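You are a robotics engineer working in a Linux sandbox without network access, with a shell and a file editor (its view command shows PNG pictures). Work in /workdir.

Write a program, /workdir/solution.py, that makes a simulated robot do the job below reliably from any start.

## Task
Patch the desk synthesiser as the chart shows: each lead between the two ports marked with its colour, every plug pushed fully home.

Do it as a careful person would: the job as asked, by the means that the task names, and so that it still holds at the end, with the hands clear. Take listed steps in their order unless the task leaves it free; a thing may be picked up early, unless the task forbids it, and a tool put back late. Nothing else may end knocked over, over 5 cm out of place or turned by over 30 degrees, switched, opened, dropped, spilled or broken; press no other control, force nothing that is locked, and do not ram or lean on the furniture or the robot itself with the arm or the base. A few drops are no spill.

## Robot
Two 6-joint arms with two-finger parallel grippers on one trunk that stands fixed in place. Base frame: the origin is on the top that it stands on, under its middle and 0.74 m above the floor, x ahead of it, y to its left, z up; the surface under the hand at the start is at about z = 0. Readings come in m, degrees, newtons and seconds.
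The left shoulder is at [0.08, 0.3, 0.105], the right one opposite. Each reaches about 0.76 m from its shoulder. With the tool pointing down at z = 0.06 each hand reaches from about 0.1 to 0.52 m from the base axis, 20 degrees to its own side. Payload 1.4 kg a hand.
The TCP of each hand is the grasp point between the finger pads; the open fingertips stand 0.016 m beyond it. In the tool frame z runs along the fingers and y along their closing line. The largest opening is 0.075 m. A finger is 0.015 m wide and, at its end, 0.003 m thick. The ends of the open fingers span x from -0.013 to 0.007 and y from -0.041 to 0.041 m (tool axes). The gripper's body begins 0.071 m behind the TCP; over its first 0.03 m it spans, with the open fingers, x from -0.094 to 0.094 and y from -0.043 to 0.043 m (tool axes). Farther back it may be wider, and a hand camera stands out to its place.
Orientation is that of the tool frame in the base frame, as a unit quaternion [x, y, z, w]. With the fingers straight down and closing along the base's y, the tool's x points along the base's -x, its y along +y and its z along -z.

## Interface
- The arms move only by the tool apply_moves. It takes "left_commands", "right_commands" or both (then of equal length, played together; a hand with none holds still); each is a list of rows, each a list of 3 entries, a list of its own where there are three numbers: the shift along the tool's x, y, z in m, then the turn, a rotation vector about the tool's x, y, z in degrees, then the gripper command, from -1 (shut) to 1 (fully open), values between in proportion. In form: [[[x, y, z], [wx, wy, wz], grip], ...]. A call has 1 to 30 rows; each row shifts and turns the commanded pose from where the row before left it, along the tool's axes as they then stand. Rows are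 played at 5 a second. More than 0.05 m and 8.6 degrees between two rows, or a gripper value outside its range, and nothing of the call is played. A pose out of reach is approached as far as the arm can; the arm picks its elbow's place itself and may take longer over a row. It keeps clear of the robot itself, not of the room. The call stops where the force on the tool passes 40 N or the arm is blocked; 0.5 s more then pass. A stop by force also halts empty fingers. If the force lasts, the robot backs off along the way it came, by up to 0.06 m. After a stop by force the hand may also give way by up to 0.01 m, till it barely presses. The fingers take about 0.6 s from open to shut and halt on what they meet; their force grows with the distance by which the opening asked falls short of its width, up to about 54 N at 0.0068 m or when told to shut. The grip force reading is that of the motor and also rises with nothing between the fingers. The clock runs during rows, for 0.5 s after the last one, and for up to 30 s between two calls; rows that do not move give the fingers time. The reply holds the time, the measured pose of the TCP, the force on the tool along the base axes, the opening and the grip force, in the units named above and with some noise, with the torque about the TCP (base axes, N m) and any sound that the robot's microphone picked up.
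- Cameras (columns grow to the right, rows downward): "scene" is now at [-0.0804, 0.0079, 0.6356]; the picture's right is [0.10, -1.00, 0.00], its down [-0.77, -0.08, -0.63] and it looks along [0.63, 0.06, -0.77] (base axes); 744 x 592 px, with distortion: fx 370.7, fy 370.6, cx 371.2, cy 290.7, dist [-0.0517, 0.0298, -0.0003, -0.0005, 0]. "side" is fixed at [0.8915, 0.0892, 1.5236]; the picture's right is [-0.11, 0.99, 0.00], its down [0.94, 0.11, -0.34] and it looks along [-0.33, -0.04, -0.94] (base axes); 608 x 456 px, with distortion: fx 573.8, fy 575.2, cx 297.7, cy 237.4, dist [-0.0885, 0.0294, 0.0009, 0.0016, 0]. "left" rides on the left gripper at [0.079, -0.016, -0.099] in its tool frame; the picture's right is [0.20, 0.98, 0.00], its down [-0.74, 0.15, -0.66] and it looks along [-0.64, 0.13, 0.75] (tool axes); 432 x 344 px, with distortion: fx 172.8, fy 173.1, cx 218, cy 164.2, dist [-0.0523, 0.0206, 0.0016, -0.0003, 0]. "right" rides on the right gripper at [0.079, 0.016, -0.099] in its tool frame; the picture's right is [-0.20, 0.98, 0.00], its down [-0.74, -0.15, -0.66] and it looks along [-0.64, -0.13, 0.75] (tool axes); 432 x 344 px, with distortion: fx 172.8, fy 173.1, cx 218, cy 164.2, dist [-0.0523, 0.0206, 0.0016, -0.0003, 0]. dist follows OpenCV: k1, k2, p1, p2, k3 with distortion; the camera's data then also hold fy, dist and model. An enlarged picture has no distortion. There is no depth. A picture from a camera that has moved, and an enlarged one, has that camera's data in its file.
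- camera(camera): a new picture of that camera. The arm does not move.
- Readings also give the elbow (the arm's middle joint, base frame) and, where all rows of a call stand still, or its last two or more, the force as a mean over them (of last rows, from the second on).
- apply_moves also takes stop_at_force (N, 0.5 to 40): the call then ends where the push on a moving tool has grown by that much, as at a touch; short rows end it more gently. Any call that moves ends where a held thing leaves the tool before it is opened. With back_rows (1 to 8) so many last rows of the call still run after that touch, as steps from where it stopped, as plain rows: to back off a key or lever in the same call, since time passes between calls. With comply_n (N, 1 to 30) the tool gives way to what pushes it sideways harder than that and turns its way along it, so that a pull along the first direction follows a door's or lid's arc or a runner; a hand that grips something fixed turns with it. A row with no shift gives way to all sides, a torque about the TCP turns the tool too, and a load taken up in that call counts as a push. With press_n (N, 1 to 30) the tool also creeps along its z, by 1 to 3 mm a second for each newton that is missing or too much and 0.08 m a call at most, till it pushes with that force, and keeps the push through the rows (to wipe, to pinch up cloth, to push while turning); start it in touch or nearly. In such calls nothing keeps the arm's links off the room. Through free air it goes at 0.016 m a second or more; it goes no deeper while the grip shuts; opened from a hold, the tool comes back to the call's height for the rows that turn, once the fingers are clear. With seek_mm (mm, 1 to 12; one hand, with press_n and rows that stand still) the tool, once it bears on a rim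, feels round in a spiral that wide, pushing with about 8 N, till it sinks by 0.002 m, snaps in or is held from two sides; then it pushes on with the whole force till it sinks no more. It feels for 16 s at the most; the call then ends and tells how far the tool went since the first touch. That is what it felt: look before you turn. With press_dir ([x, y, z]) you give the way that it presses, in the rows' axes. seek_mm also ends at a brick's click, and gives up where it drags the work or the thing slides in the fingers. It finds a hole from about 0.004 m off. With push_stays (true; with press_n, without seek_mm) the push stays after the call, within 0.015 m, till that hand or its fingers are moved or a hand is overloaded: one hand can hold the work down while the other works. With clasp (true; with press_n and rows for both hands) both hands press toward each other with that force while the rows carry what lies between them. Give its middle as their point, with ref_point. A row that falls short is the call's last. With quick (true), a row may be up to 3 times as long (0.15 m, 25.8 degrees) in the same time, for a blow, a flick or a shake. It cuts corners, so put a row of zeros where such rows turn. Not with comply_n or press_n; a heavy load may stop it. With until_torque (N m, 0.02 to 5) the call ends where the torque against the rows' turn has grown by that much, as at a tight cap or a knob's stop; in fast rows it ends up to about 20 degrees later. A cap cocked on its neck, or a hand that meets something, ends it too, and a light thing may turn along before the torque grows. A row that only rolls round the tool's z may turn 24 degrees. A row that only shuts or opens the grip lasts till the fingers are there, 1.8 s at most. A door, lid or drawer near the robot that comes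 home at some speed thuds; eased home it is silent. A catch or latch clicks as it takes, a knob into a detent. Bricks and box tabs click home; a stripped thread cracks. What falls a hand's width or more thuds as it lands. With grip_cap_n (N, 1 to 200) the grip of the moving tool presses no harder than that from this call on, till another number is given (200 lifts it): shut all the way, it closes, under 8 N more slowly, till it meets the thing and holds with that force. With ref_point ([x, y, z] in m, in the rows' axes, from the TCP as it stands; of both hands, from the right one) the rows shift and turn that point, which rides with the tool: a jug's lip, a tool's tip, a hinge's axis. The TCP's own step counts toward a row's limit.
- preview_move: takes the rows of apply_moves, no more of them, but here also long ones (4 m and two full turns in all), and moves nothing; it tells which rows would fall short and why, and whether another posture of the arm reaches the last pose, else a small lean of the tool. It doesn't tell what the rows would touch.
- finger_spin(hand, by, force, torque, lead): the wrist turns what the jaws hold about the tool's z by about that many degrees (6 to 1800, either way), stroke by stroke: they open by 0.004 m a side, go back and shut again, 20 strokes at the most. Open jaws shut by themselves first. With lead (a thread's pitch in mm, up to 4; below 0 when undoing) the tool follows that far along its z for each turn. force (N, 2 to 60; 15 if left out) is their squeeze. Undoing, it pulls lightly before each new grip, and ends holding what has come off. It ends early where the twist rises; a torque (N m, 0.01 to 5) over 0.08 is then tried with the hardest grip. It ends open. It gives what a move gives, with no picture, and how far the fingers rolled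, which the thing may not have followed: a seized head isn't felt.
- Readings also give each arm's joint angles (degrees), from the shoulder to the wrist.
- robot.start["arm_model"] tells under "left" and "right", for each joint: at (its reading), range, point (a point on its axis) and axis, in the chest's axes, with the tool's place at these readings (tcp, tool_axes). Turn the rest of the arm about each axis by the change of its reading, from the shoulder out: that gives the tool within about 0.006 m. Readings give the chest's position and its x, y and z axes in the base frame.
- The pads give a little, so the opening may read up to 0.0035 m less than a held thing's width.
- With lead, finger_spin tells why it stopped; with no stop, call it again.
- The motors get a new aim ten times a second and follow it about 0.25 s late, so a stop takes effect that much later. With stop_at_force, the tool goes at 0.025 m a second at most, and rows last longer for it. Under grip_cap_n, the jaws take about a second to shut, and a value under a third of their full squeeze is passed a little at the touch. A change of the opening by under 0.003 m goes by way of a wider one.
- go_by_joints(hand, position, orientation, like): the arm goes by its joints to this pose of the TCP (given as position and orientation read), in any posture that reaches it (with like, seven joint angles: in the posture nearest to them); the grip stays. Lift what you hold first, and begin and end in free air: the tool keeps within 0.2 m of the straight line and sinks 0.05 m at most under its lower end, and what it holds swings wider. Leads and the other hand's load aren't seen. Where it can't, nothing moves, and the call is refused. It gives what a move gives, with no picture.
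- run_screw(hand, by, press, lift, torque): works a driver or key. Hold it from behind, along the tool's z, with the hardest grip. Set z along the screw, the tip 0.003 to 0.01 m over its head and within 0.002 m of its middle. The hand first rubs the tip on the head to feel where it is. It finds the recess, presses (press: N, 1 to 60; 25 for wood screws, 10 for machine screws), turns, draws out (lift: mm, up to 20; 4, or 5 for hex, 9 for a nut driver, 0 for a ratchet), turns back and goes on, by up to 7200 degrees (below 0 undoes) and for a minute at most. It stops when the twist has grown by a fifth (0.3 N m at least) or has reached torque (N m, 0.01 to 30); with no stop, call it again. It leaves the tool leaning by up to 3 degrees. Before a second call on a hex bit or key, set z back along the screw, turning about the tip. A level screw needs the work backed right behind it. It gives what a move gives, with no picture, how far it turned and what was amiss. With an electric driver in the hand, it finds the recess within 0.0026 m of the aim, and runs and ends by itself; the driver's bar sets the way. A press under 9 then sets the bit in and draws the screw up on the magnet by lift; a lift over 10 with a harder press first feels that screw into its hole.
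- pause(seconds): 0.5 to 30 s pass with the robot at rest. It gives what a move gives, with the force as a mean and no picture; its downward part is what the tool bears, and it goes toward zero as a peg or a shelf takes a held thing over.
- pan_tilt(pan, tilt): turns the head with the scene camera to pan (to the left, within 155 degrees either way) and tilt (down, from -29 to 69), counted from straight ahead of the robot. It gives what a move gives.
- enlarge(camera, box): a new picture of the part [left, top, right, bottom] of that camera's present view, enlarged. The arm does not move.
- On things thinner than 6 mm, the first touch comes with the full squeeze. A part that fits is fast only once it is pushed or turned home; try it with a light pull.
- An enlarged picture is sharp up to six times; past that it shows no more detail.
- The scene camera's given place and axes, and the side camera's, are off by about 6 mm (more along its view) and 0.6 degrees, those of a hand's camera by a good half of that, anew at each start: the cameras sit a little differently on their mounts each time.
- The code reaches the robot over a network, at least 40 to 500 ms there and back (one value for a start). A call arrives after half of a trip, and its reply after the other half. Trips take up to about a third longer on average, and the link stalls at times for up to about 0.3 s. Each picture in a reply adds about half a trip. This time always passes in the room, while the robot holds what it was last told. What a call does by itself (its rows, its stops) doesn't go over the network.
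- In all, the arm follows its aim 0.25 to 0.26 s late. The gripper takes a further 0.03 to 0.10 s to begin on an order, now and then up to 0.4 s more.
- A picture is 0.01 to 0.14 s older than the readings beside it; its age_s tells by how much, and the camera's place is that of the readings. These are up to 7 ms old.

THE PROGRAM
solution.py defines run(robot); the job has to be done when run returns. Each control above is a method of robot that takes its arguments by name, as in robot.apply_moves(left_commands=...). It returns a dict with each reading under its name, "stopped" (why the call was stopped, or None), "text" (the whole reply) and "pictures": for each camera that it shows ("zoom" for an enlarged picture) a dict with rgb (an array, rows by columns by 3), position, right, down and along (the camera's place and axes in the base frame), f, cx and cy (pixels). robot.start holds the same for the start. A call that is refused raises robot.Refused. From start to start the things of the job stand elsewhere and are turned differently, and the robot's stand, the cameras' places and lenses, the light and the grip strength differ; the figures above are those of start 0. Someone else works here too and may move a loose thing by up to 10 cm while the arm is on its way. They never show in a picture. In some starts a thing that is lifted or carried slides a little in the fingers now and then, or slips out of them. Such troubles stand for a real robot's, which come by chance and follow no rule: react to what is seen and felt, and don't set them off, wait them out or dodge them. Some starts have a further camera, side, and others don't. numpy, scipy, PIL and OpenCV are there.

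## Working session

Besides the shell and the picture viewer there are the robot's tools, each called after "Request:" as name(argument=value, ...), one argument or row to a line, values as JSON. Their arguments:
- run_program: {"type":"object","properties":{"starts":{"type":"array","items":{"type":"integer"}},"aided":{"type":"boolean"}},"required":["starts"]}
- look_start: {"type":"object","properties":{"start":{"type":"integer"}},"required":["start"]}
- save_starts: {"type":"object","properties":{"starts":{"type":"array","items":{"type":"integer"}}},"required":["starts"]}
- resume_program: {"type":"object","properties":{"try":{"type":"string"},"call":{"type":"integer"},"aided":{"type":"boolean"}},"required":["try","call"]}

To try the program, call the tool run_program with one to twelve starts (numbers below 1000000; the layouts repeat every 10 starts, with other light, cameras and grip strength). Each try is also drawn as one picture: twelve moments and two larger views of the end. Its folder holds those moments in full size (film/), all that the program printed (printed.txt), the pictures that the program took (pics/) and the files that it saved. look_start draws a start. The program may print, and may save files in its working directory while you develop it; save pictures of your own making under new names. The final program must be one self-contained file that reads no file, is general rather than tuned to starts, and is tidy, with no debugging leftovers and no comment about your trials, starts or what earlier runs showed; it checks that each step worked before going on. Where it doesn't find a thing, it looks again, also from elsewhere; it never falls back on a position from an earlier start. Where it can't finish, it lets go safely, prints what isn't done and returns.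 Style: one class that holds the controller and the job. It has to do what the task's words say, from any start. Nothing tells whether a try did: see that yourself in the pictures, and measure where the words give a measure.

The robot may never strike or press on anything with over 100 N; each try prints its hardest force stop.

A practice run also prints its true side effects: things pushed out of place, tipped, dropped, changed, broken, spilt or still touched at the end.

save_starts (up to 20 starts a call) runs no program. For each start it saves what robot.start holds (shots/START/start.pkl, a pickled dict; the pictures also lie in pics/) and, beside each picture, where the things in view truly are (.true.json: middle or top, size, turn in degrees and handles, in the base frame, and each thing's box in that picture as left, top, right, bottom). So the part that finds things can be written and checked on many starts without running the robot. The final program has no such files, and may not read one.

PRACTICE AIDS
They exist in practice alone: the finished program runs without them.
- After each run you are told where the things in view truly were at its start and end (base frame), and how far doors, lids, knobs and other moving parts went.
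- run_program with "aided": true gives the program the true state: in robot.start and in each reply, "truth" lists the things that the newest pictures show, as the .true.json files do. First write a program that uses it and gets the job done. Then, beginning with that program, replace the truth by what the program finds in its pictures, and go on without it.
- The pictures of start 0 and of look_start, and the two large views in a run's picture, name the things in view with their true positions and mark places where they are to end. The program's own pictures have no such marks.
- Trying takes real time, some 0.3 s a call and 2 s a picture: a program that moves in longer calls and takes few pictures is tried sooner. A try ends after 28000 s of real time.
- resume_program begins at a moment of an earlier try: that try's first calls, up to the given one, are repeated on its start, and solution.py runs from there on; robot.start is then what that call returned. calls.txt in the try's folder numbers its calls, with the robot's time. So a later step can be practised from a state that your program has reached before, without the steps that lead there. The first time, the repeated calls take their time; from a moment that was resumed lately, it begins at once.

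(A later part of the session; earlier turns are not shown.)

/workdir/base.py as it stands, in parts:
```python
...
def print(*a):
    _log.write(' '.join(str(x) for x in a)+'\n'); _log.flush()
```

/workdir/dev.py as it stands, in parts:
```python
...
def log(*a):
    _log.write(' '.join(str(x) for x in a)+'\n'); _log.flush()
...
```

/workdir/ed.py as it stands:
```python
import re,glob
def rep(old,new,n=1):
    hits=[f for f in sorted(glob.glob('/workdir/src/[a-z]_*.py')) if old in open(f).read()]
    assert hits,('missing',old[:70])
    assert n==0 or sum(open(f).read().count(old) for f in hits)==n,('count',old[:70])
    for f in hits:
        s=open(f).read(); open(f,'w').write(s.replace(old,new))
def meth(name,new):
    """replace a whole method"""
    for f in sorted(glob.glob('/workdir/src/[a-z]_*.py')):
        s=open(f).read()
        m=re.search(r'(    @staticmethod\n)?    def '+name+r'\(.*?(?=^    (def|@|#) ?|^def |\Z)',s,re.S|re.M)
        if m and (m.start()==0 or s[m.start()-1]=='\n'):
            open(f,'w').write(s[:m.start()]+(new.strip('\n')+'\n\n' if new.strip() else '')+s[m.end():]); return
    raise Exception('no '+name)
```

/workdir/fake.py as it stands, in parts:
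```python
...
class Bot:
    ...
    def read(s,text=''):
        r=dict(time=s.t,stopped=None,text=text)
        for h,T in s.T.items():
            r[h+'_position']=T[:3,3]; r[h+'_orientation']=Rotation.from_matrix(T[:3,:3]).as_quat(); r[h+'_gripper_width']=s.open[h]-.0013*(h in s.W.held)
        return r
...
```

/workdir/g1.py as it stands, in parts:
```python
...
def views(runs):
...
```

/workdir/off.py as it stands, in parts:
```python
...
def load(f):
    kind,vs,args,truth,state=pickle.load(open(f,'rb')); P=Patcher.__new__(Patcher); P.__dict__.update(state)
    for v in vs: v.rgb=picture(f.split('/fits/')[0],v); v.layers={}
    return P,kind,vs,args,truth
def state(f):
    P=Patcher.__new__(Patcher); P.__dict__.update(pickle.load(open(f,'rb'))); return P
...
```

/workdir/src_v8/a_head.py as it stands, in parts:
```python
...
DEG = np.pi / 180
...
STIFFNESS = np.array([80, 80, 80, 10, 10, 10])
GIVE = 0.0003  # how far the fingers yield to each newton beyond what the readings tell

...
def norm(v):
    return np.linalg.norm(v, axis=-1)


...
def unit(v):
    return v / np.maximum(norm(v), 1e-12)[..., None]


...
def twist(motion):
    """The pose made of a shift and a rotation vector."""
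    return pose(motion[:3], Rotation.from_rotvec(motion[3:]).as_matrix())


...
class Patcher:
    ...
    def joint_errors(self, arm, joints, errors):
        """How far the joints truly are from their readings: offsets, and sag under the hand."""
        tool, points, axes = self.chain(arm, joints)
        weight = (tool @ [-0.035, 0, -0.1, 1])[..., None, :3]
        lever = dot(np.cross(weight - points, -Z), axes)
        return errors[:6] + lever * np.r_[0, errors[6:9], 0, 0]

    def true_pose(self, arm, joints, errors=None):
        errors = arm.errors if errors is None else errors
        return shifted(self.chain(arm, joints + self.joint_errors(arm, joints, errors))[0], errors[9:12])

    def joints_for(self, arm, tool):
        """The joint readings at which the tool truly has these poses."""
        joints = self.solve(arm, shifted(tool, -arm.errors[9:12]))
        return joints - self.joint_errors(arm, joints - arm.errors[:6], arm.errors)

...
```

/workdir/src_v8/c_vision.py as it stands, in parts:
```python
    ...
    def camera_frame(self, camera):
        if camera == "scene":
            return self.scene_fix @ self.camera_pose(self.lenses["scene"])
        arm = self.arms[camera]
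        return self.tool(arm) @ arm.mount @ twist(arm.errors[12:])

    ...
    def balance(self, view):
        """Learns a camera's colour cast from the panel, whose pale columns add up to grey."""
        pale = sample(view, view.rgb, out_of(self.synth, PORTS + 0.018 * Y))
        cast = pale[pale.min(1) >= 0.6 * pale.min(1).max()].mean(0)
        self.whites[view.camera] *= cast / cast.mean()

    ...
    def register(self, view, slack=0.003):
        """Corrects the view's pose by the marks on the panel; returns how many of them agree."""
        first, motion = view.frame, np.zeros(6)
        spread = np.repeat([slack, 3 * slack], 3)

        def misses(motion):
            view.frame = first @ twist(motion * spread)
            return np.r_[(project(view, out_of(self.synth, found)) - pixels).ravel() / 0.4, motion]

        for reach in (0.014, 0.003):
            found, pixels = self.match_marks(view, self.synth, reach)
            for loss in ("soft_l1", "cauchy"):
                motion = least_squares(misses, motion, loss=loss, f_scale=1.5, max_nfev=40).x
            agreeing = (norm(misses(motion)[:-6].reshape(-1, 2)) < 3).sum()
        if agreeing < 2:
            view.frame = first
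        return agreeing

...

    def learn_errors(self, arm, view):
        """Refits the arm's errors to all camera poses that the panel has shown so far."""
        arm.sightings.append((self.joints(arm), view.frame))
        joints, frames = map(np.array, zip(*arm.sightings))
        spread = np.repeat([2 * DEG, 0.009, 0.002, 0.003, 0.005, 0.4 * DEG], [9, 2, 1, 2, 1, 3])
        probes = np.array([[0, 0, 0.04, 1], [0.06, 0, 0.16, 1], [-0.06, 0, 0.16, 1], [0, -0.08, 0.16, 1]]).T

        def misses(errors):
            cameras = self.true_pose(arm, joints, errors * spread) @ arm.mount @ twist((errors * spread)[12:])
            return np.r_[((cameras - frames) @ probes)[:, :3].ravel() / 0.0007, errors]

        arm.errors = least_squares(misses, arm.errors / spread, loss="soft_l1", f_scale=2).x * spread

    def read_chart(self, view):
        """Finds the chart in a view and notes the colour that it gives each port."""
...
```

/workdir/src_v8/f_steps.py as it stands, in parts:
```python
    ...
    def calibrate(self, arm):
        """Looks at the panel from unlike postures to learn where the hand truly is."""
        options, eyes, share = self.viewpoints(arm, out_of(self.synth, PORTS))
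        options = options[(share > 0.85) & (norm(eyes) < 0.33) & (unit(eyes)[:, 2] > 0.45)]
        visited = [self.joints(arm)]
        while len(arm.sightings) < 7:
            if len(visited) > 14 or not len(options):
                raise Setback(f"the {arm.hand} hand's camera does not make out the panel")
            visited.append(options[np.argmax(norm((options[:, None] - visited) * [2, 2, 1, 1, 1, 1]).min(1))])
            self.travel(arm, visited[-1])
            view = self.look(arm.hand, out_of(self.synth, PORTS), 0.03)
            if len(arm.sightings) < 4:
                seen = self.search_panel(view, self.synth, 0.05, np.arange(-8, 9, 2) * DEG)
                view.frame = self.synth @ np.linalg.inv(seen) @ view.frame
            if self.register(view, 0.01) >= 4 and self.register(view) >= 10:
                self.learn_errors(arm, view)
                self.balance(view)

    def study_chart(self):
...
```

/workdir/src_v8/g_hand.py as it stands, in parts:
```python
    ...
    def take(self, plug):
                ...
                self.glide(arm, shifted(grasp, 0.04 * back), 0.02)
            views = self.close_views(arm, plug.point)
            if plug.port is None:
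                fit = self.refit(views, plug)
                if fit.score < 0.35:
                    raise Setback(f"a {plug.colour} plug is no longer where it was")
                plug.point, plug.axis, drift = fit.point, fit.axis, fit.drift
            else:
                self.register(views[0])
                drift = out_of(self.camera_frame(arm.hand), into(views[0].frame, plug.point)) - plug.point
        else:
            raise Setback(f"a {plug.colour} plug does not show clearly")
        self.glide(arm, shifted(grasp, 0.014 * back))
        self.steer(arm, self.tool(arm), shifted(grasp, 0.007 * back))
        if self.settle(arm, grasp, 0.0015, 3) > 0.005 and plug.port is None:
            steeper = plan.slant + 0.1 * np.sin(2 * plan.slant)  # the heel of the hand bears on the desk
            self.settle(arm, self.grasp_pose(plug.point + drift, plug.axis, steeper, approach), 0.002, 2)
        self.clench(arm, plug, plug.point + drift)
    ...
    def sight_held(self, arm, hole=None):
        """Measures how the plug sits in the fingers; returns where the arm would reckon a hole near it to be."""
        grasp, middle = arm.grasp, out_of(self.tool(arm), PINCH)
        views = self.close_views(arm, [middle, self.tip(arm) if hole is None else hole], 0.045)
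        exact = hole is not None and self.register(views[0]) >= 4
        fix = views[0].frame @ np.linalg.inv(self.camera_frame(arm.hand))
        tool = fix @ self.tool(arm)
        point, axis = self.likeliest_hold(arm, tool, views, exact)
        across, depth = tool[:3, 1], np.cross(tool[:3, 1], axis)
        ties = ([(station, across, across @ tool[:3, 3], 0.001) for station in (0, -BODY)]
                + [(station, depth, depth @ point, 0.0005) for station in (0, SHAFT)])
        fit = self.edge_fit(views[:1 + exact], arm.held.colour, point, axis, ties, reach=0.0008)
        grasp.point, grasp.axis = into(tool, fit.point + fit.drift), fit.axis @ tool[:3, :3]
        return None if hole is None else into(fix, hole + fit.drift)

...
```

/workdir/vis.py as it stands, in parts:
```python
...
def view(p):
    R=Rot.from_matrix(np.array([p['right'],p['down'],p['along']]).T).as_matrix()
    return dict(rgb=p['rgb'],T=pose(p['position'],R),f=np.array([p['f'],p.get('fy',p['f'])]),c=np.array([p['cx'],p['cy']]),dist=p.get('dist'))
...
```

```bash
cd /workdir; cat > p1.py <<'E'
from ed import *
# calibration
rep("""options = options[(share > 0.85) & (norm(eyes) < 0.33) & (unit(eyes)[:, 2] > 0.45)]""",
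    """easy = (options[:, 2] > 40 * DEG) & (options[:, 3] < 72 * DEG)
        options = options[easy & (share > 0.85) & (norm(eyes) < 0.33) & (unit(eyes)[:, 2] > 0.45)]""")
rep("""spread = np.repeat([2 * DEG, 0.009, 0.002, 0.003, 0.005, 0.4 * DEG], [9, 2, 1, 2, 1, 3])""",
    """spread = np.repeat([DEG, 3 * DEG, 0.6 * DEG, 0.012, 0.004, 0.003, 0.004, 0.3 * DEG], [3, 3, 3, 2, 1, 2, 1, 3])""")
rep("lever * np.r_[0, errors[6:9], 0, 0]","lever * np.r_[0, SAG + errors[6:9], 0, 0]")
rep("""GIVE = 0.0003""","""SAG = np.array([1.1, 1.8, 1.1]) * DEG  # of shoulder, elbow and wrist, for each metre of the hand's lever
GIVE = 0.0003""")
rep("for reach in (0.014, 0.003):","for reach in (0.011 + slack, 0.003):")
rep("""            if self.register(view, 0.01) >= 4 and self.register(view) >= 10:
                self.learn_errors(arm, view)
                self.balance(view)
""","""            if self.learn_errors(arm, view, 10):
                self.balance(view)
""")
rep('''    def learn_errors(self, arm, view):
        """Refits the arm's errors to all camera poses that the panel has shown so far."""
''','''    def locate(self, arm, view):
        """Corrects a hand's view by the panel, and the arm's errors too if they prove far off; says whether it could."""
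        if self.register(view) >= 4 or self.learn_errors(arm, view, 6):
            return True
        view.frame = self.camera_frame(arm.hand)
        return self.register(view) >= 4

    def learn_errors(self, arm, view, least):
        """If so many marks show in a hand's view, refits the arm's errors to its pose and the earlier ones."""
        if self.register(view, 0.012) < 4 or self.register(view) < least:
            return False
''')
rep("""loss="soft_l1", f_scale=2).x * spread
""","""loss="soft_l1", f_scale=2).x * spread
        return True
""")
rep("exact = hole is not None and self.register(views[0]) >= 4","exact = hole is not None and self.locate(arm, views[0])")
rep("""                self.register(views[0])
                drift""","""                self.locate(arm, views[0])
                drift""")
E
cp -r src src_tmp; python3 p1.py
cat >> off.py <<'E'
def zooms(run):
    calls=[int(l.split()[0]) for l in open(f'{run}/calls.txt') if 'enlarge' in l]
    fs=sorted(glob.glob(f'{run}/pics/*zoom.png'),key=lambda f:int(f.split('/')[-1].split('_')[0]))
    return dict(zip(calls[::-1],fs[::-1]))
def old_sag(P):
    if not hasattr(P,'crowding'):
        for a in P.arms.values(): a.errors[6:9]-=SAG
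    return P
def loadc(f):
    kind,vs,args,truth,st=pickle.load(open(f,'rb')); run=f.split('/fits/')[0]
    P=state(run+'/state_prep.pkl'); P.__dict__.update(st); m=zooms(run)
    for v in vs: v.rgb=np.ascontiguousarray(cv2.imread(m[v.n])[...,::-1].astype('f4')/P.whites[v.camera],'f4'); v.layers={}
    return old_sag(P),kind,vs,args,truth
E
cat > k15.py <<'E'
from off import *
import re
for run in ('runs/037_start75','runs/037_start60','runs/037_start63','runs/037_start64','runs/037_start67'):
  bad={int(m[1]) for m in re.finditer(r'reg (\d+) [0-3] ',open(run+'/log.txt').read())}; k=0
  for f in sorted(glob.glob(run+'/fits/*_fit_*')):
    if int(f.split('/')[-1][:4])-1 not in bad: continue
    P,kind,vs,args,truth=loadc(f); v=vs[0]; arm=P.arms[v.camera]; v.frame=v.f0
    P.camera_frame=lambda c:v.f0
    tool=[h for h in v.hands if h[0].hand==v.camera][0][1]; j=P.joints_for(arm,tool); P.joints=lambda a:j
    a=P.register(v,0.012); b=P.register(v)
    print(run[-2:],v.n,a,b,(1000*((v.frame-v.f0)@[0,0,.125,1])[:3]).round(1),end=' ')
    v.frame=v.f0
    if P.locate(arm,v): print('after',(1000*((v.frame-P.true_pose(arm,j)@arm.mount@twist(arm.errors[12:]))@[0,0,.125,1])[:3]).round(1),end='')
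    print(); k+=1
    if k>9: break
E
OMP_NUM_THREADS=1 python3 k15.py
```

```text
75 165 7 19 [ 1.2 -5.7  6.2] after [ 0.  -0.4  0.5]
75 169 0 0 [0. 0. 0.] 
75 187 7 16 [ 0.2 -7.   6.5] after [-0.1 -0.7  0.4]
75 322 5 12 [-0.5 -4.4  6.5] after [ 0.1 -0.1  0.5]
75 327 0 0 [0. 0. 0.] 
75 396 6 12 [-0.4 -4.3  6.6] after [ 0.1 -0.1  0.6]
75 399 5 11 [-0.1 -4.6  6.5] after [ 0.1 -0.2  0.5]
75 630 0 0 [0. 0. 0.] 
75 633 0 0 [0. 0. 0.] 
75 649 0 0 [0. 0. 0.] 
60 1092 3 3 [-0.3  1.2  0.7] 
60 1112 3 3 [0.3 1.7 1.4] 
60 1133 3 3 [-0.5  0.9  0.6] 
60 1159 3 3 [-0.6  0.7  0.2] 
60 1178 3 3 [-0.4  1.3  0.9] 
63 1083 3 3 [0.4 0.5 0.4] 
64 800 3 3 [ 0.8  1.  -0.2] 
67 758 3 3 [ 1.1 -0.6 -0.2] 
```

```bash
cd /workdir && ls && wc src/*.py && cat src/a_head.py src/e_plan.py
```

```text
__pycache__
base.py
c1.py
c2.py
c3.py
c4.py
c5.py
cab.py
cal0.py
cal1.py
dev.py
e1.py
e2.py
e3.py
e4.py
e5.py
e6.py
e7.py
e8.py
e9.py
ed.py
en.py
f2.py
f3.py
f4.py
fake.py
film.py
g1.py
g2.py
g3.py
g4.py
geo0.py
geo1.py
h1.py
h10.py
h11.py
h12.py
h13.py
h14.py
h15.py
h16.py
h17.py
h18.py
h19.py
h2.py
h20.py
h21.py
h22.py
h3.py
h4.py
h5.py
h6.py
h7.py
h8.py
h9.py
k1.py
k10.py
k11.py
k12.py
k13.py
k14.py
k15.py
k2.py
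k3.py
k4.py
k5.py
k6.py
k7.py
k8.py
k9.py
lg.py
lg.sh
mk.sh
off.py
p1.py
part.sh
pc.py
pics
plot.py
pv.py
runs
shots
show.py
sn.py
solution.py
src
src_tmp
src_v1
src_v2
src_v3
src_v4
src_v5
src_v6
src_v7
src_v8
start0
sy.py
t1.py
t10.py
t2.py
t3.py
t4.py
t5.py
t6.py
t7.py
t8.py
t9.py
tmp
tools.py
vis.py
x1.py
x2.py
x3.py
x4.py
x5.py
x6.py
x7.py
x8.py
x9.py
  264  1630 11767 src/a_head.py
  182  1352 11182 src/b_motion.py
  258  1651 14518 src/c_vision.py
  244  1998 16175 src/d_plugs.py
  126   896  7090 src/e_plan.py
  176  1254 10630 src/f_steps.py
  347  2425 19778 src/g_hand.py
  133   599  5842 src/h_job.py
 1730 11805 96982 total
"""Patches the desk synthesiser as its chart shows.

The printed ports of the panel are the reference for all cameras and both arms.
One hand takes a plug at a slant and holds it up, and the other catches the plug
that hangs from it, so that no loose end trails over the panel. Each hand stands
its plug upright, steers it into its port by sight and pushes it till it snaps.
A plug that is not held well for its own port is stood in a free one and taken anew.
Lengths are in metres and angles in radians, unless they are marked with DEG.
"""
import contextlib
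import itertools
from types import SimpleNamespace

import cv2
import numpy as np
from scipy.interpolate import interp1d
from scipy.ndimage import maximum_filter
from scipy.optimize import least_squares, linear_sum_assignment
from scipy.spatial.distance import cdist
from scipy.spatial.transform import Rotation

DEG = np.pi / 180
X, Y, Z = np.eye(3)
HANDS = {"left": 1, "right": -1}

# Arm: link lengths, the tool seen from the wrist, joint ranges and stiffness (N m).
SHOULDER_OUT, UPPER_ARM, FOREARM, WRIST = 0.02, 0.2641, 0.2522, 0.0739
TOOL = np.array([0.044, 0, 0.1663])
JOINT_LOW = np.array([-120, -22, 20, -87, -87, -117]) * DEG
JOINT_HIGH = np.array([120, 100, 150, 87, 87, 117]) * DEG
STIFFNESS = np.array([80, 80, 80, 10, 10, 10])
SAG = np.array([1.1, 1.8, 1.1]) * DEG  # of shoulder, elbow and wrist, for each metre of the hand's lever
GIVE = 0.0003  # how far the fingers yield to each newton beyond what the readings tell

# Synthesiser, in a frame at its middle port: five columns of three ports.
PANEL_Z, MAT_Z = 0.055, 0.009
PORTS = np.array([[0.048 * row, 0.058 * col, 0] for col in range(-2, 3) for row in range(-1, 2)])
KNOBS = PORTS[1::3] + [-0.104, 0, 0]

# Chart, in the plane of its sheet: a dot for each port, then the dots of the legend.
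SHEET_AXES = np.array([[0.5, 0, 0.866], [0, 1, 0], [-0.866, 0, 0.5]])
SHEET_DOTS = np.array([[-0.2 + 0.0432 * row, -0.177 + 0.0522 * col, 0]
                       for col in range(5) for row in range(3)]
                      + [[-0.2525 + 0.042 * row, 0.075, 0] for row in range(6)])

# Plug: its point is the shoulder between body and shaft, its axis runs to the tip.
SHAFT, SHAFT_RADIUS, BODY, BODY_RADIUS, TAIL = 0.03, 0.0031, 0.028, 0.007, 0.038
CABLE, SPAN = 0.3, 0.265  # a cable's length, and how far apart its ends may be without straining it
DROP, TRAIL = 0.338, 0.07  # a plug hangs this far below and behind its mate, held level
ALOFT = 0.15  # a tip this high above the panel clears the loops of finished leads
PINCH = np.array([-0.001, 0, 0.0105])  # where the fingers hold the middle of a plug's body
HOOKS = np.array([PINCH, [0, 0, -0.09], [0.085, 0, -0.106]])  # fingers, gripper and camera, which may catch a cable
STEADY = 0.016  # this deep in a port, a plug stands by itself
MOUTH = 0.0014  # a tip this far from a hole's middle still slides in
BODY_SIDES, SHAFT_SIDES, SHOULDER, TIP = slice(0, 16), slice(16, 30), slice(34, 38), slice(42, 49)  # of its outline

# Angles between the fingers and a held plug, positive with its tip on the camera's side.
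SLANTS = np.array([33, 40, 46, 50, 53, 56, 65, 75, 90, 105, 120, -60, -75, -90, -105, -120]) * DEG
STANDS = (SLANTS > 0) & (SLANTS < 60 * DEG)  # those at which it can be stood in a port
HEADINGS = np.arange(-180, 180, 5) * DEG

# Lead colours: hue and its spread in degrees, and the least saturation.
COLOURS = {"red": (3, 11, 0.42), "orange": (24, 10, 0.55), "yellow": (50, 13, 0.42),
           "green": (122, 35, 0.22), "blue": (219, 20, 0.33), "white": None}


class Setback(Exception):
    """A step did not work; the job looks again and may try it anew."""


def norm(v):
    return np.linalg.norm(v, axis=-1)


def dot(a, b):
    return (a * b).sum(-1)


def unit(v):
    return v / np.maximum(norm(v), 1e-12)[..., None]


def ramp(x, low, high):
    return np.clip((x - low) / (high - low), 0, 1)


def turn(axis, angle):
    """Rotation matrices about one axis, for any array of angles."""
    cross = np.cross(np.eye(3), axis)
    angle = np.asarray(angle)[..., None, None]
    return np.eye(3) + np.sin(angle) * cross + (1 - np.cos(angle)) * (cross @ cross)


def pose(place, axes=np.eye(3)):
    place = np.asarray(place)
    frame = np.zeros(np.broadcast_shapes(place.shape[:-1], axes.shape[:-2]) + (4, 4))
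    frame[..., :3, :3], frame[..., :3, 3], frame[..., 3, 3] = axes, place, 1
    return frame


def twist(motion):
    """The pose made of a shift and a rotation vector."""
    return pose(motion[:3], Rotation.from_rotvec(motion[3:]).as_matrix())


def aimed(heading, lean):
    """Tool axes with the fingers leaning from straight down toward a heading, the camera behind them."""
    return turn(Z, heading) @ turn(Y, np.pi - np.asarray(lean))


def shifted(frame, shift):
    return pose(frame[..., :3, 3] + shift, frame[..., :3, :3])


def out_of(frame, points):
    return points @ frame[:3, :3].T + frame[:3, 3]


def into(frame, points):
    return (points - frame[:3, 3]) @ frame[:3, :3]


def grid(*ranges):
    return np.stack(np.meshgrid(*ranges, indexing="ij"), -1)


def box_distance(points, low, high):
    beyond = np.maximum(low - points, points - high)
    return norm(np.maximum(beyond, 0)) + np.minimum(beyond.max(-1), 0)


def line_distance(points, start, end):
    along = np.clip((points - start) @ (end - start) / dot(end - start, end - start), 0, 1)
    return norm(points - start - along[..., None] * (end - start))


def project(view, points):
    local = into(view.frame, points)
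    return local[..., :2] / np.maximum(local[..., 2:], 1e-3) * view.f + view.centre


def sample(view, image, points):
    """The values of an image of this view at points in the room; zero outside it."""
    pixels = project(view, points).reshape(-1, 2).astype(np.float32)
    padded = np.pad(np.clip(pixels, -9, 9999), ((0, -len(pixels) % 256), (0, 0)))
    values = cv2.remap(image, padded.reshape(-1, 256, 2), None, cv2.INTER_LINEAR)
    return values.reshape(len(padded), -1)[:len(pixels)].reshape(points.shape[:-1] + image.shape[2:])


def in_picture(view, points):
    pixels = project(view, points)
    return ((pixels > 1) & (pixels < np.array(view.rgb.shape[1::-1]) - 2)).all(-1)


class Patcher:
    """The controller of both arms and the patching job."""

    def __init__(self, robot):
        self.robot = robot
        self.reading = robot.start
        self.random = np.random.default_rng(0)
        self.lenses = dict(robot.start["pictures"])
        self.whites = {camera: np.full(3, 255, np.float32) for camera in self.lenses}
        self.scene_fix = np.eye(4)
        self.synth = self.mat = None
        self.chart = pose([0.265, 0, 0], SHEET_AXES)  # kept clear of, widely, till it has been seen
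        self.marks = []
        self.overview = []
        self.plugs = []
        self.wanted = {}
        self.arms = {}
        for hand, side in HANDS.items():
            base = np.array(robot.start["arm_model"][hand]["point"][0]) * [1, 1, 0]
            arm = SimpleNamespace(hand=hand, side=side, base=base + robot.start["chest position"],
                                  grip=1.0, held=None, errors=np.zeros(18), sightings=[])
            arm.command = self.read_pose(arm)
            arm.mount = np.linalg.inv(arm.command) @ self.camera_pose(self.lenses[hand])
            self.arms[hand] = arm

    # Kinematics

    @staticmethod
    def chain(arm, joints):
        """The tool's pose, and a point and the axis of each joint."""
        swing, shoulder, elbow, bend, wag, roll = np.moveaxis(joints, -1, 0)
        plane = turn(Z, swing)
        points = [arm.base + 0 * plane[..., 0], arm.base + SHOULDER_OUT * plane[..., 0]]
        for length, pitch in zip((UPPER_ARM, FOREARM, WRIST), np.cumsum([shoulder, elbow, bend], 0)):
            link = plane @ turn(Y, pitch)
            points.append(points[-1] + length * link[..., 2])
        tool = link @ turn(X, -wag) @ turn(Z, roll)
        axes = [plane[..., 2]] + [plane[..., 1]] * 3 + [-link[..., 0], tool[..., 2]]
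        return pose(points[-1] + tool @ TOOL, tool), np.stack(points + points[-1:], -2), np.stack(axes, -2)

    @staticmethod
    def solve(arm, tool):
        """The joint angles for tool poses; the elbow comes out straight beyond reach."""
        wrist = tool[..., :3, 3] - tool[..., :3, :3] @ TOOL - arm.base
        swing = np.arctan2(wrist[..., 1], wrist[..., 0])
        axes = turn(Z, -swing) @ tool[..., :3, :3]
        pitch = np.arctan2(axes[..., 0, 2], axes[..., 2, 2]) % (2 * np.pi)
        wag = np.arcsin(np.clip(axes[..., 1, 2], -1, 1))
        roll = np.arctan2(axes[..., 1, 0], axes[..., 1, 1])
        out = norm(wrist[..., :2]) - SHOULDER_OUT - WRIST * np.sin(pitch)
        up = wrist[..., 2] - WRIST * np.cos(pitch)
        fold = (out ** 2 + up ** 2 - UPPER_ARM ** 2 - FOREARM ** 2) / (2 * UPPER_ARM * FOREARM)
        elbow = np.arccos(np.clip(fold, -1, 1))
        shoulder = np.arctan2(out, up) - np.arctan2(FOREARM * np.sin(elbow), UPPER_ARM + FOREARM * np.cos(elbow))
        return np.stack([swing, shoulder, elbow, pitch - shoulder - elbow, wag, roll], -1)

    def joint_errors(self, arm, joints, errors):
        """How far the joints truly are from their readings: offsets, and sag under the hand."""
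        tool, points, axes = self.chain(arm, joints)
        weight = (tool @ [-0.035, 0, -0.1, 1])[..., None, :3]
        lever = dot(np.cross(weight - points, -Z), axes)
        return errors[:6] + lever * np.r_[0, SAG + errors[6:9], 0, 0]

    def true_pose(self, arm, joints, errors=None):
        errors = arm.errors if errors is None else errors
        return shifted(self.chain(arm, joints + self.joint_errors(arm, joints, errors))[0], errors[9:12])

    def joints_for(self, arm, tool):
        """The joint readings at which the tool truly has these poses."""
        joints = self.solve(arm, shifted(tool, -arm.errors[9:12]))
        return joints - self.joint_errors(arm, joints - arm.errors[:6], arm.errors)

    def joints_near(self, arm, tool):
        """Joint readings for a pose as near to this one as reach, joint ranges and the chart allow."""
        def harm(joints):
            return np.maximum(self.brush(arm, joints), 0.0025)

        leans = np.arange(0, 60, 2) * DEG
        aims = pose(tool[:3, 3], turn(unit(np.cross(tool[:3, 3] - arm.base, Z)), leans) @ tool[:3, :3])
        joints = self.joints_for(arm, aims)
        strained = (joints[:, 2] < JOINT_LOW[2] + 6 * DEG) | (joints[:, 3] > JOINT_HIGH[3])
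        aim = aims[np.argmin(leans + 10 * strained + 100 * harm(joints))]
        for _ in range(4):
            joints = np.clip(self.joints_for(arm, aim), JOINT_LOW, JOINT_HIGH)
            aim = shifted(aim, (tool - self.true_pose(arm, joints))[:3, 3] * (joints[2] > JOINT_LOW[2]))
        swung = joints + np.arange(12)[:, None] * [arm.side * DEG, 0, 0, 0, 0, 0]
        return swung[harm(swung).argmin()]

    def read_pose(self, arm):
        axes = Rotation.from_quat(self.reading[arm.hand + "_orientation"]).as_matrix()
        return pose(self.reading[arm.hand + "_position"], axes)

    def joints(self, arm):
        """The joints as read, less the play by which the first one trails its motor."""
        joints = self.solve(arm, self.read_pose(arm))
        joints[0] -= 0.16 * DEG * np.tanh((self.solve(arm, arm.command)[0] - joints[0]) / (0.1 * DEG))
        return joints

    def tool(self, arm):
        return self.true_pose(arm, self.joints(arm))

    def opening(self, arm):
        return self.reading[arm.hand + "_gripper_width"]

    def other(self, arm):
        return next(each for each in self.arms.values() if each is not arm)

    def holder(self, plug):
        return next((arm for arm in self.arms.values() if arm.held is plug), None)

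    # Choosing postures

    @staticmethod
    def grasp_pose(point, axis, slant, approach):
        """The tool pose that holds a plug from the approach direction, its axis slant off the fingers."""
        sin, cos = np.sin(slant)[..., None], np.cos(slant)[..., None]
        x, z = sin * axis - cos * np.sign(sin) * approach, cos * axis + abs(sin) * approach
        axes = np.stack([x, np.cross(z, x), z], -1)
        return pose(point - axis * BODY / 2 - axes @ PINCH, axes)

    @staticmethod
    def approaches(axis, angles):
        """Directions square to a plug: round a standing one, or to either side of straight down."""
        first = X if axis[2] < -0.9 else -Z
        return turn(-axis, angles) @ unit(first - (first @ axis) * axis)

    @staticmethod
    def slant(arm):
        return np.arctan2(arm.grasp.axis[0], arm.grasp.axis[2])

    def heading(self, arm):
        return np.arctan2(-self.tool(arm)[0, 1], self.tool(arm)[1, 1])

    def upright(self, arm, tip, heading):
        """The tool pose that stands the held plug upright with its tip at a place."""
        grasp = arm.grasp
        axes = aimed(heading, self.slant(arm)) @ turn(unit(np.cross(grasp.axis, Y)), -grasp.axis[1])
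        return pose(tip - axes @ (grasp.point + SHAFT * grasp.axis), axes)

    def awkwardness(self, arm, tools, skip):
        """A cost of tool poses for nearness to joint limits and to things; infinite if impossible."""
        joints = self.joints_for(arm, tools)
        raised = self.joints_for(arm, shifted(tools, 0.045 * Z))
        margin = np.minimum(np.minimum(joints, raised) - JOINT_LOW, JOINT_HIGH - np.maximum(joints, raised))
        margin = (margin * [1, 1, 0.4, 1, 1, 1]).min(-1)
        cost = np.full(margin.shape, np.inf)
        able = margin > 3 * DEG
        gap = self.clearance(arm, joints[able], 0.026, skip, working=True)
        brush = np.maximum(self.brush(arm, joints[able]), self.brush(arm, raised[able]))
        cost[able] = (2 * ramp(margin[able], 14 * DEG, 3 * DEG) ** 2 + 3 * ramp(gap, 0.014, 0.003) ** 2 + 1000 * brush
                      + 8 * self.tangle(tools[able], skip) + np.where((gap < 0.003) | (brush > 0.002), np.inf, 0))
        return cost

    def pick_options(self, arm, plug):
        """For each slant, the cost and the approach angle of the best way to take the plug."""
        standing = plug.axis[2] < -0.9
        reach = 180 if standing else 20 + 100 * plug.axis[2] ** 2
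        angles = np.linspace(-reach, reach, 73 if standing else 11) * DEG
        tools = self.grasp_pose(plug.point, plug.axis, SLANTS[:, None], self.approaches(plug.axis, angles))
        cost = self.awkwardness(arm, tools, plug) + 20 * tools[..., 2, 1] ** 2
        return cost.min(1), angles[cost.argmin(1)]

    def entry_cost(self, arm, tools, plug, port):
        """The cost of tool poses with the plug steady in a port, where the head camera has to see past the hand."""
        sight = unit((self.hole(port) - self.camera_frame("scene")[:3, 3])[:2])
        facing = unit(tools[..., :2, 2])
        cost = (self.awkwardness(arm, tools, plug) + 2 * (facing @ sight) ** 2
                + np.where((facing[..., 1] * arm.side > 0) | (abs(facing @ sight) > 0.78), np.inf, 0))
        if port == plug.goal:
            cost += np.minimum(self.awkwardness(arm, shifted(tools, (STEADY - SHAFT) * Z), plug) / 2, 2.5)
        return cost

    def entry_options(self, arm, plug, port):
        """For each slant, the cost of the best way to start the plug into the port."""
        approaches = self.approaches(-Z, -arm.side * HEADINGS[HEADINGS > 0])
        tools = self.grasp_pose(self.hole(port) + (SHAFT - STEADY) * Z, -Z, SLANTS[STANDS, None], approaches)
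        cost = np.full(len(SLANTS), np.inf)
        cost[STANDS] = self.entry_cost(arm, tools, plug, port).min(1) + 1.5 * abs(SLANTS[STANDS] - 40 * DEG)
        return cost

    def heading_costs(self, arm, port):
        """For each heading, the cost of putting the held plug into the port; failed tries count against it."""
        cost = self.entry_cost(arm, self.upright(arm, self.hole(port) - STEADY * Z, HEADINGS), arm.held, port)
        return cost + sum(2 + 2 * ramp(abs(HEADINGS - heading), 25 * DEG, 0) for tried, heading in arm.grasp.entries if tried == port)

    def onward(self, arm, plug, port):
        """The cost for this arm of taking the plug anew in a port and bringing it to its own one."""
        cost = (self.entry_options(arm, plug, port) + self.entry_options(arm, plug, plug.goal)).min()
        return cost + 3 * norm(PORTS[port] - PORTS[plug.goal]) + (1 if arm.held is plug else 3)

    def spare_ports(self, plug):
        """The free ports within reach of the plug's cable."""
        taken = {each.port for each in self.plugs} | {plug.goal, plug.mate.goal}
        anchors = PORTS[list({plug.mate.goal, plug.mate.port} - {None})]
        return [port for port in range(len(PORTS)) if port not in taken and norm(PORTS[port] - anchors).max() < SPAN]

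    def port_for(self, arm):
        """The held plug's own port, or a spare one where it is to be taken anew, or none if its grip suits neither."""
        plug = arm.held
        costs = {port: min(self.onward(each, plug, port) for each in self.arms.values()) for port in self.spare_ports(plug)}
        costs = {port: self.heading_costs(arm, port).min() + costs.get(port, 0) for port in [plug.goal, *costs]}
        return min(costs, key=costs.get) if np.isfinite(min(costs.values())) else None

    def usable(self, arm):
        """Whether the plug can be stood in some port as it is held; notes that port."""
        arm.grasp.port = self.port_for(arm) if len(arm.grasp.entries) < 3 and 0 < self.slant(arm) < 77 * DEG else None
        return arm.grasp.port is not None

    def allot(self, arm, plug):
        """Gives this arm's plug the port that lies more to its side, and the mate the other one."""
        plug.mate.goal, plug.goal = sorted(self.wanted[plug.colour])[::arm.side]

    def plan(self, plug):
        """The arm, slant and approach that are best for taking the plug and for what comes next."""
        plans = []
        for arm in self.arms.values():
            cost, angles = self.pick_options(arm, plug)
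            if plug.mate.port is None:
                self.allot(arm, plug)
                cost += np.minimum(self.entry_options(arm, plug, plug.goal), np.where(STANDS, 4, 12))
            else:
                cost += self.entry_options(arm, plug, plug.goal)
            plans.append(SimpleNamespace(arm=arm, cost=cost.min(), slant=SLANTS[cost.argmin()], angle=angles[cost.argmin()]))
        best = min(plans, key=lambda plan: plan.cost)
        if plug.mate.port is None:
            self.allot(best.arm, plug)
        return best

    def lead_order(self):
        """Leads between near ports first: their loops fall beyond the other ports. Left before right."""
        def rank(colour):
            first, second = PORTS[self.wanted[colour]]
            return norm(first - second) - 0.01 * (first + second)[1]

        return sorted(self.wanted, key=rank)
```

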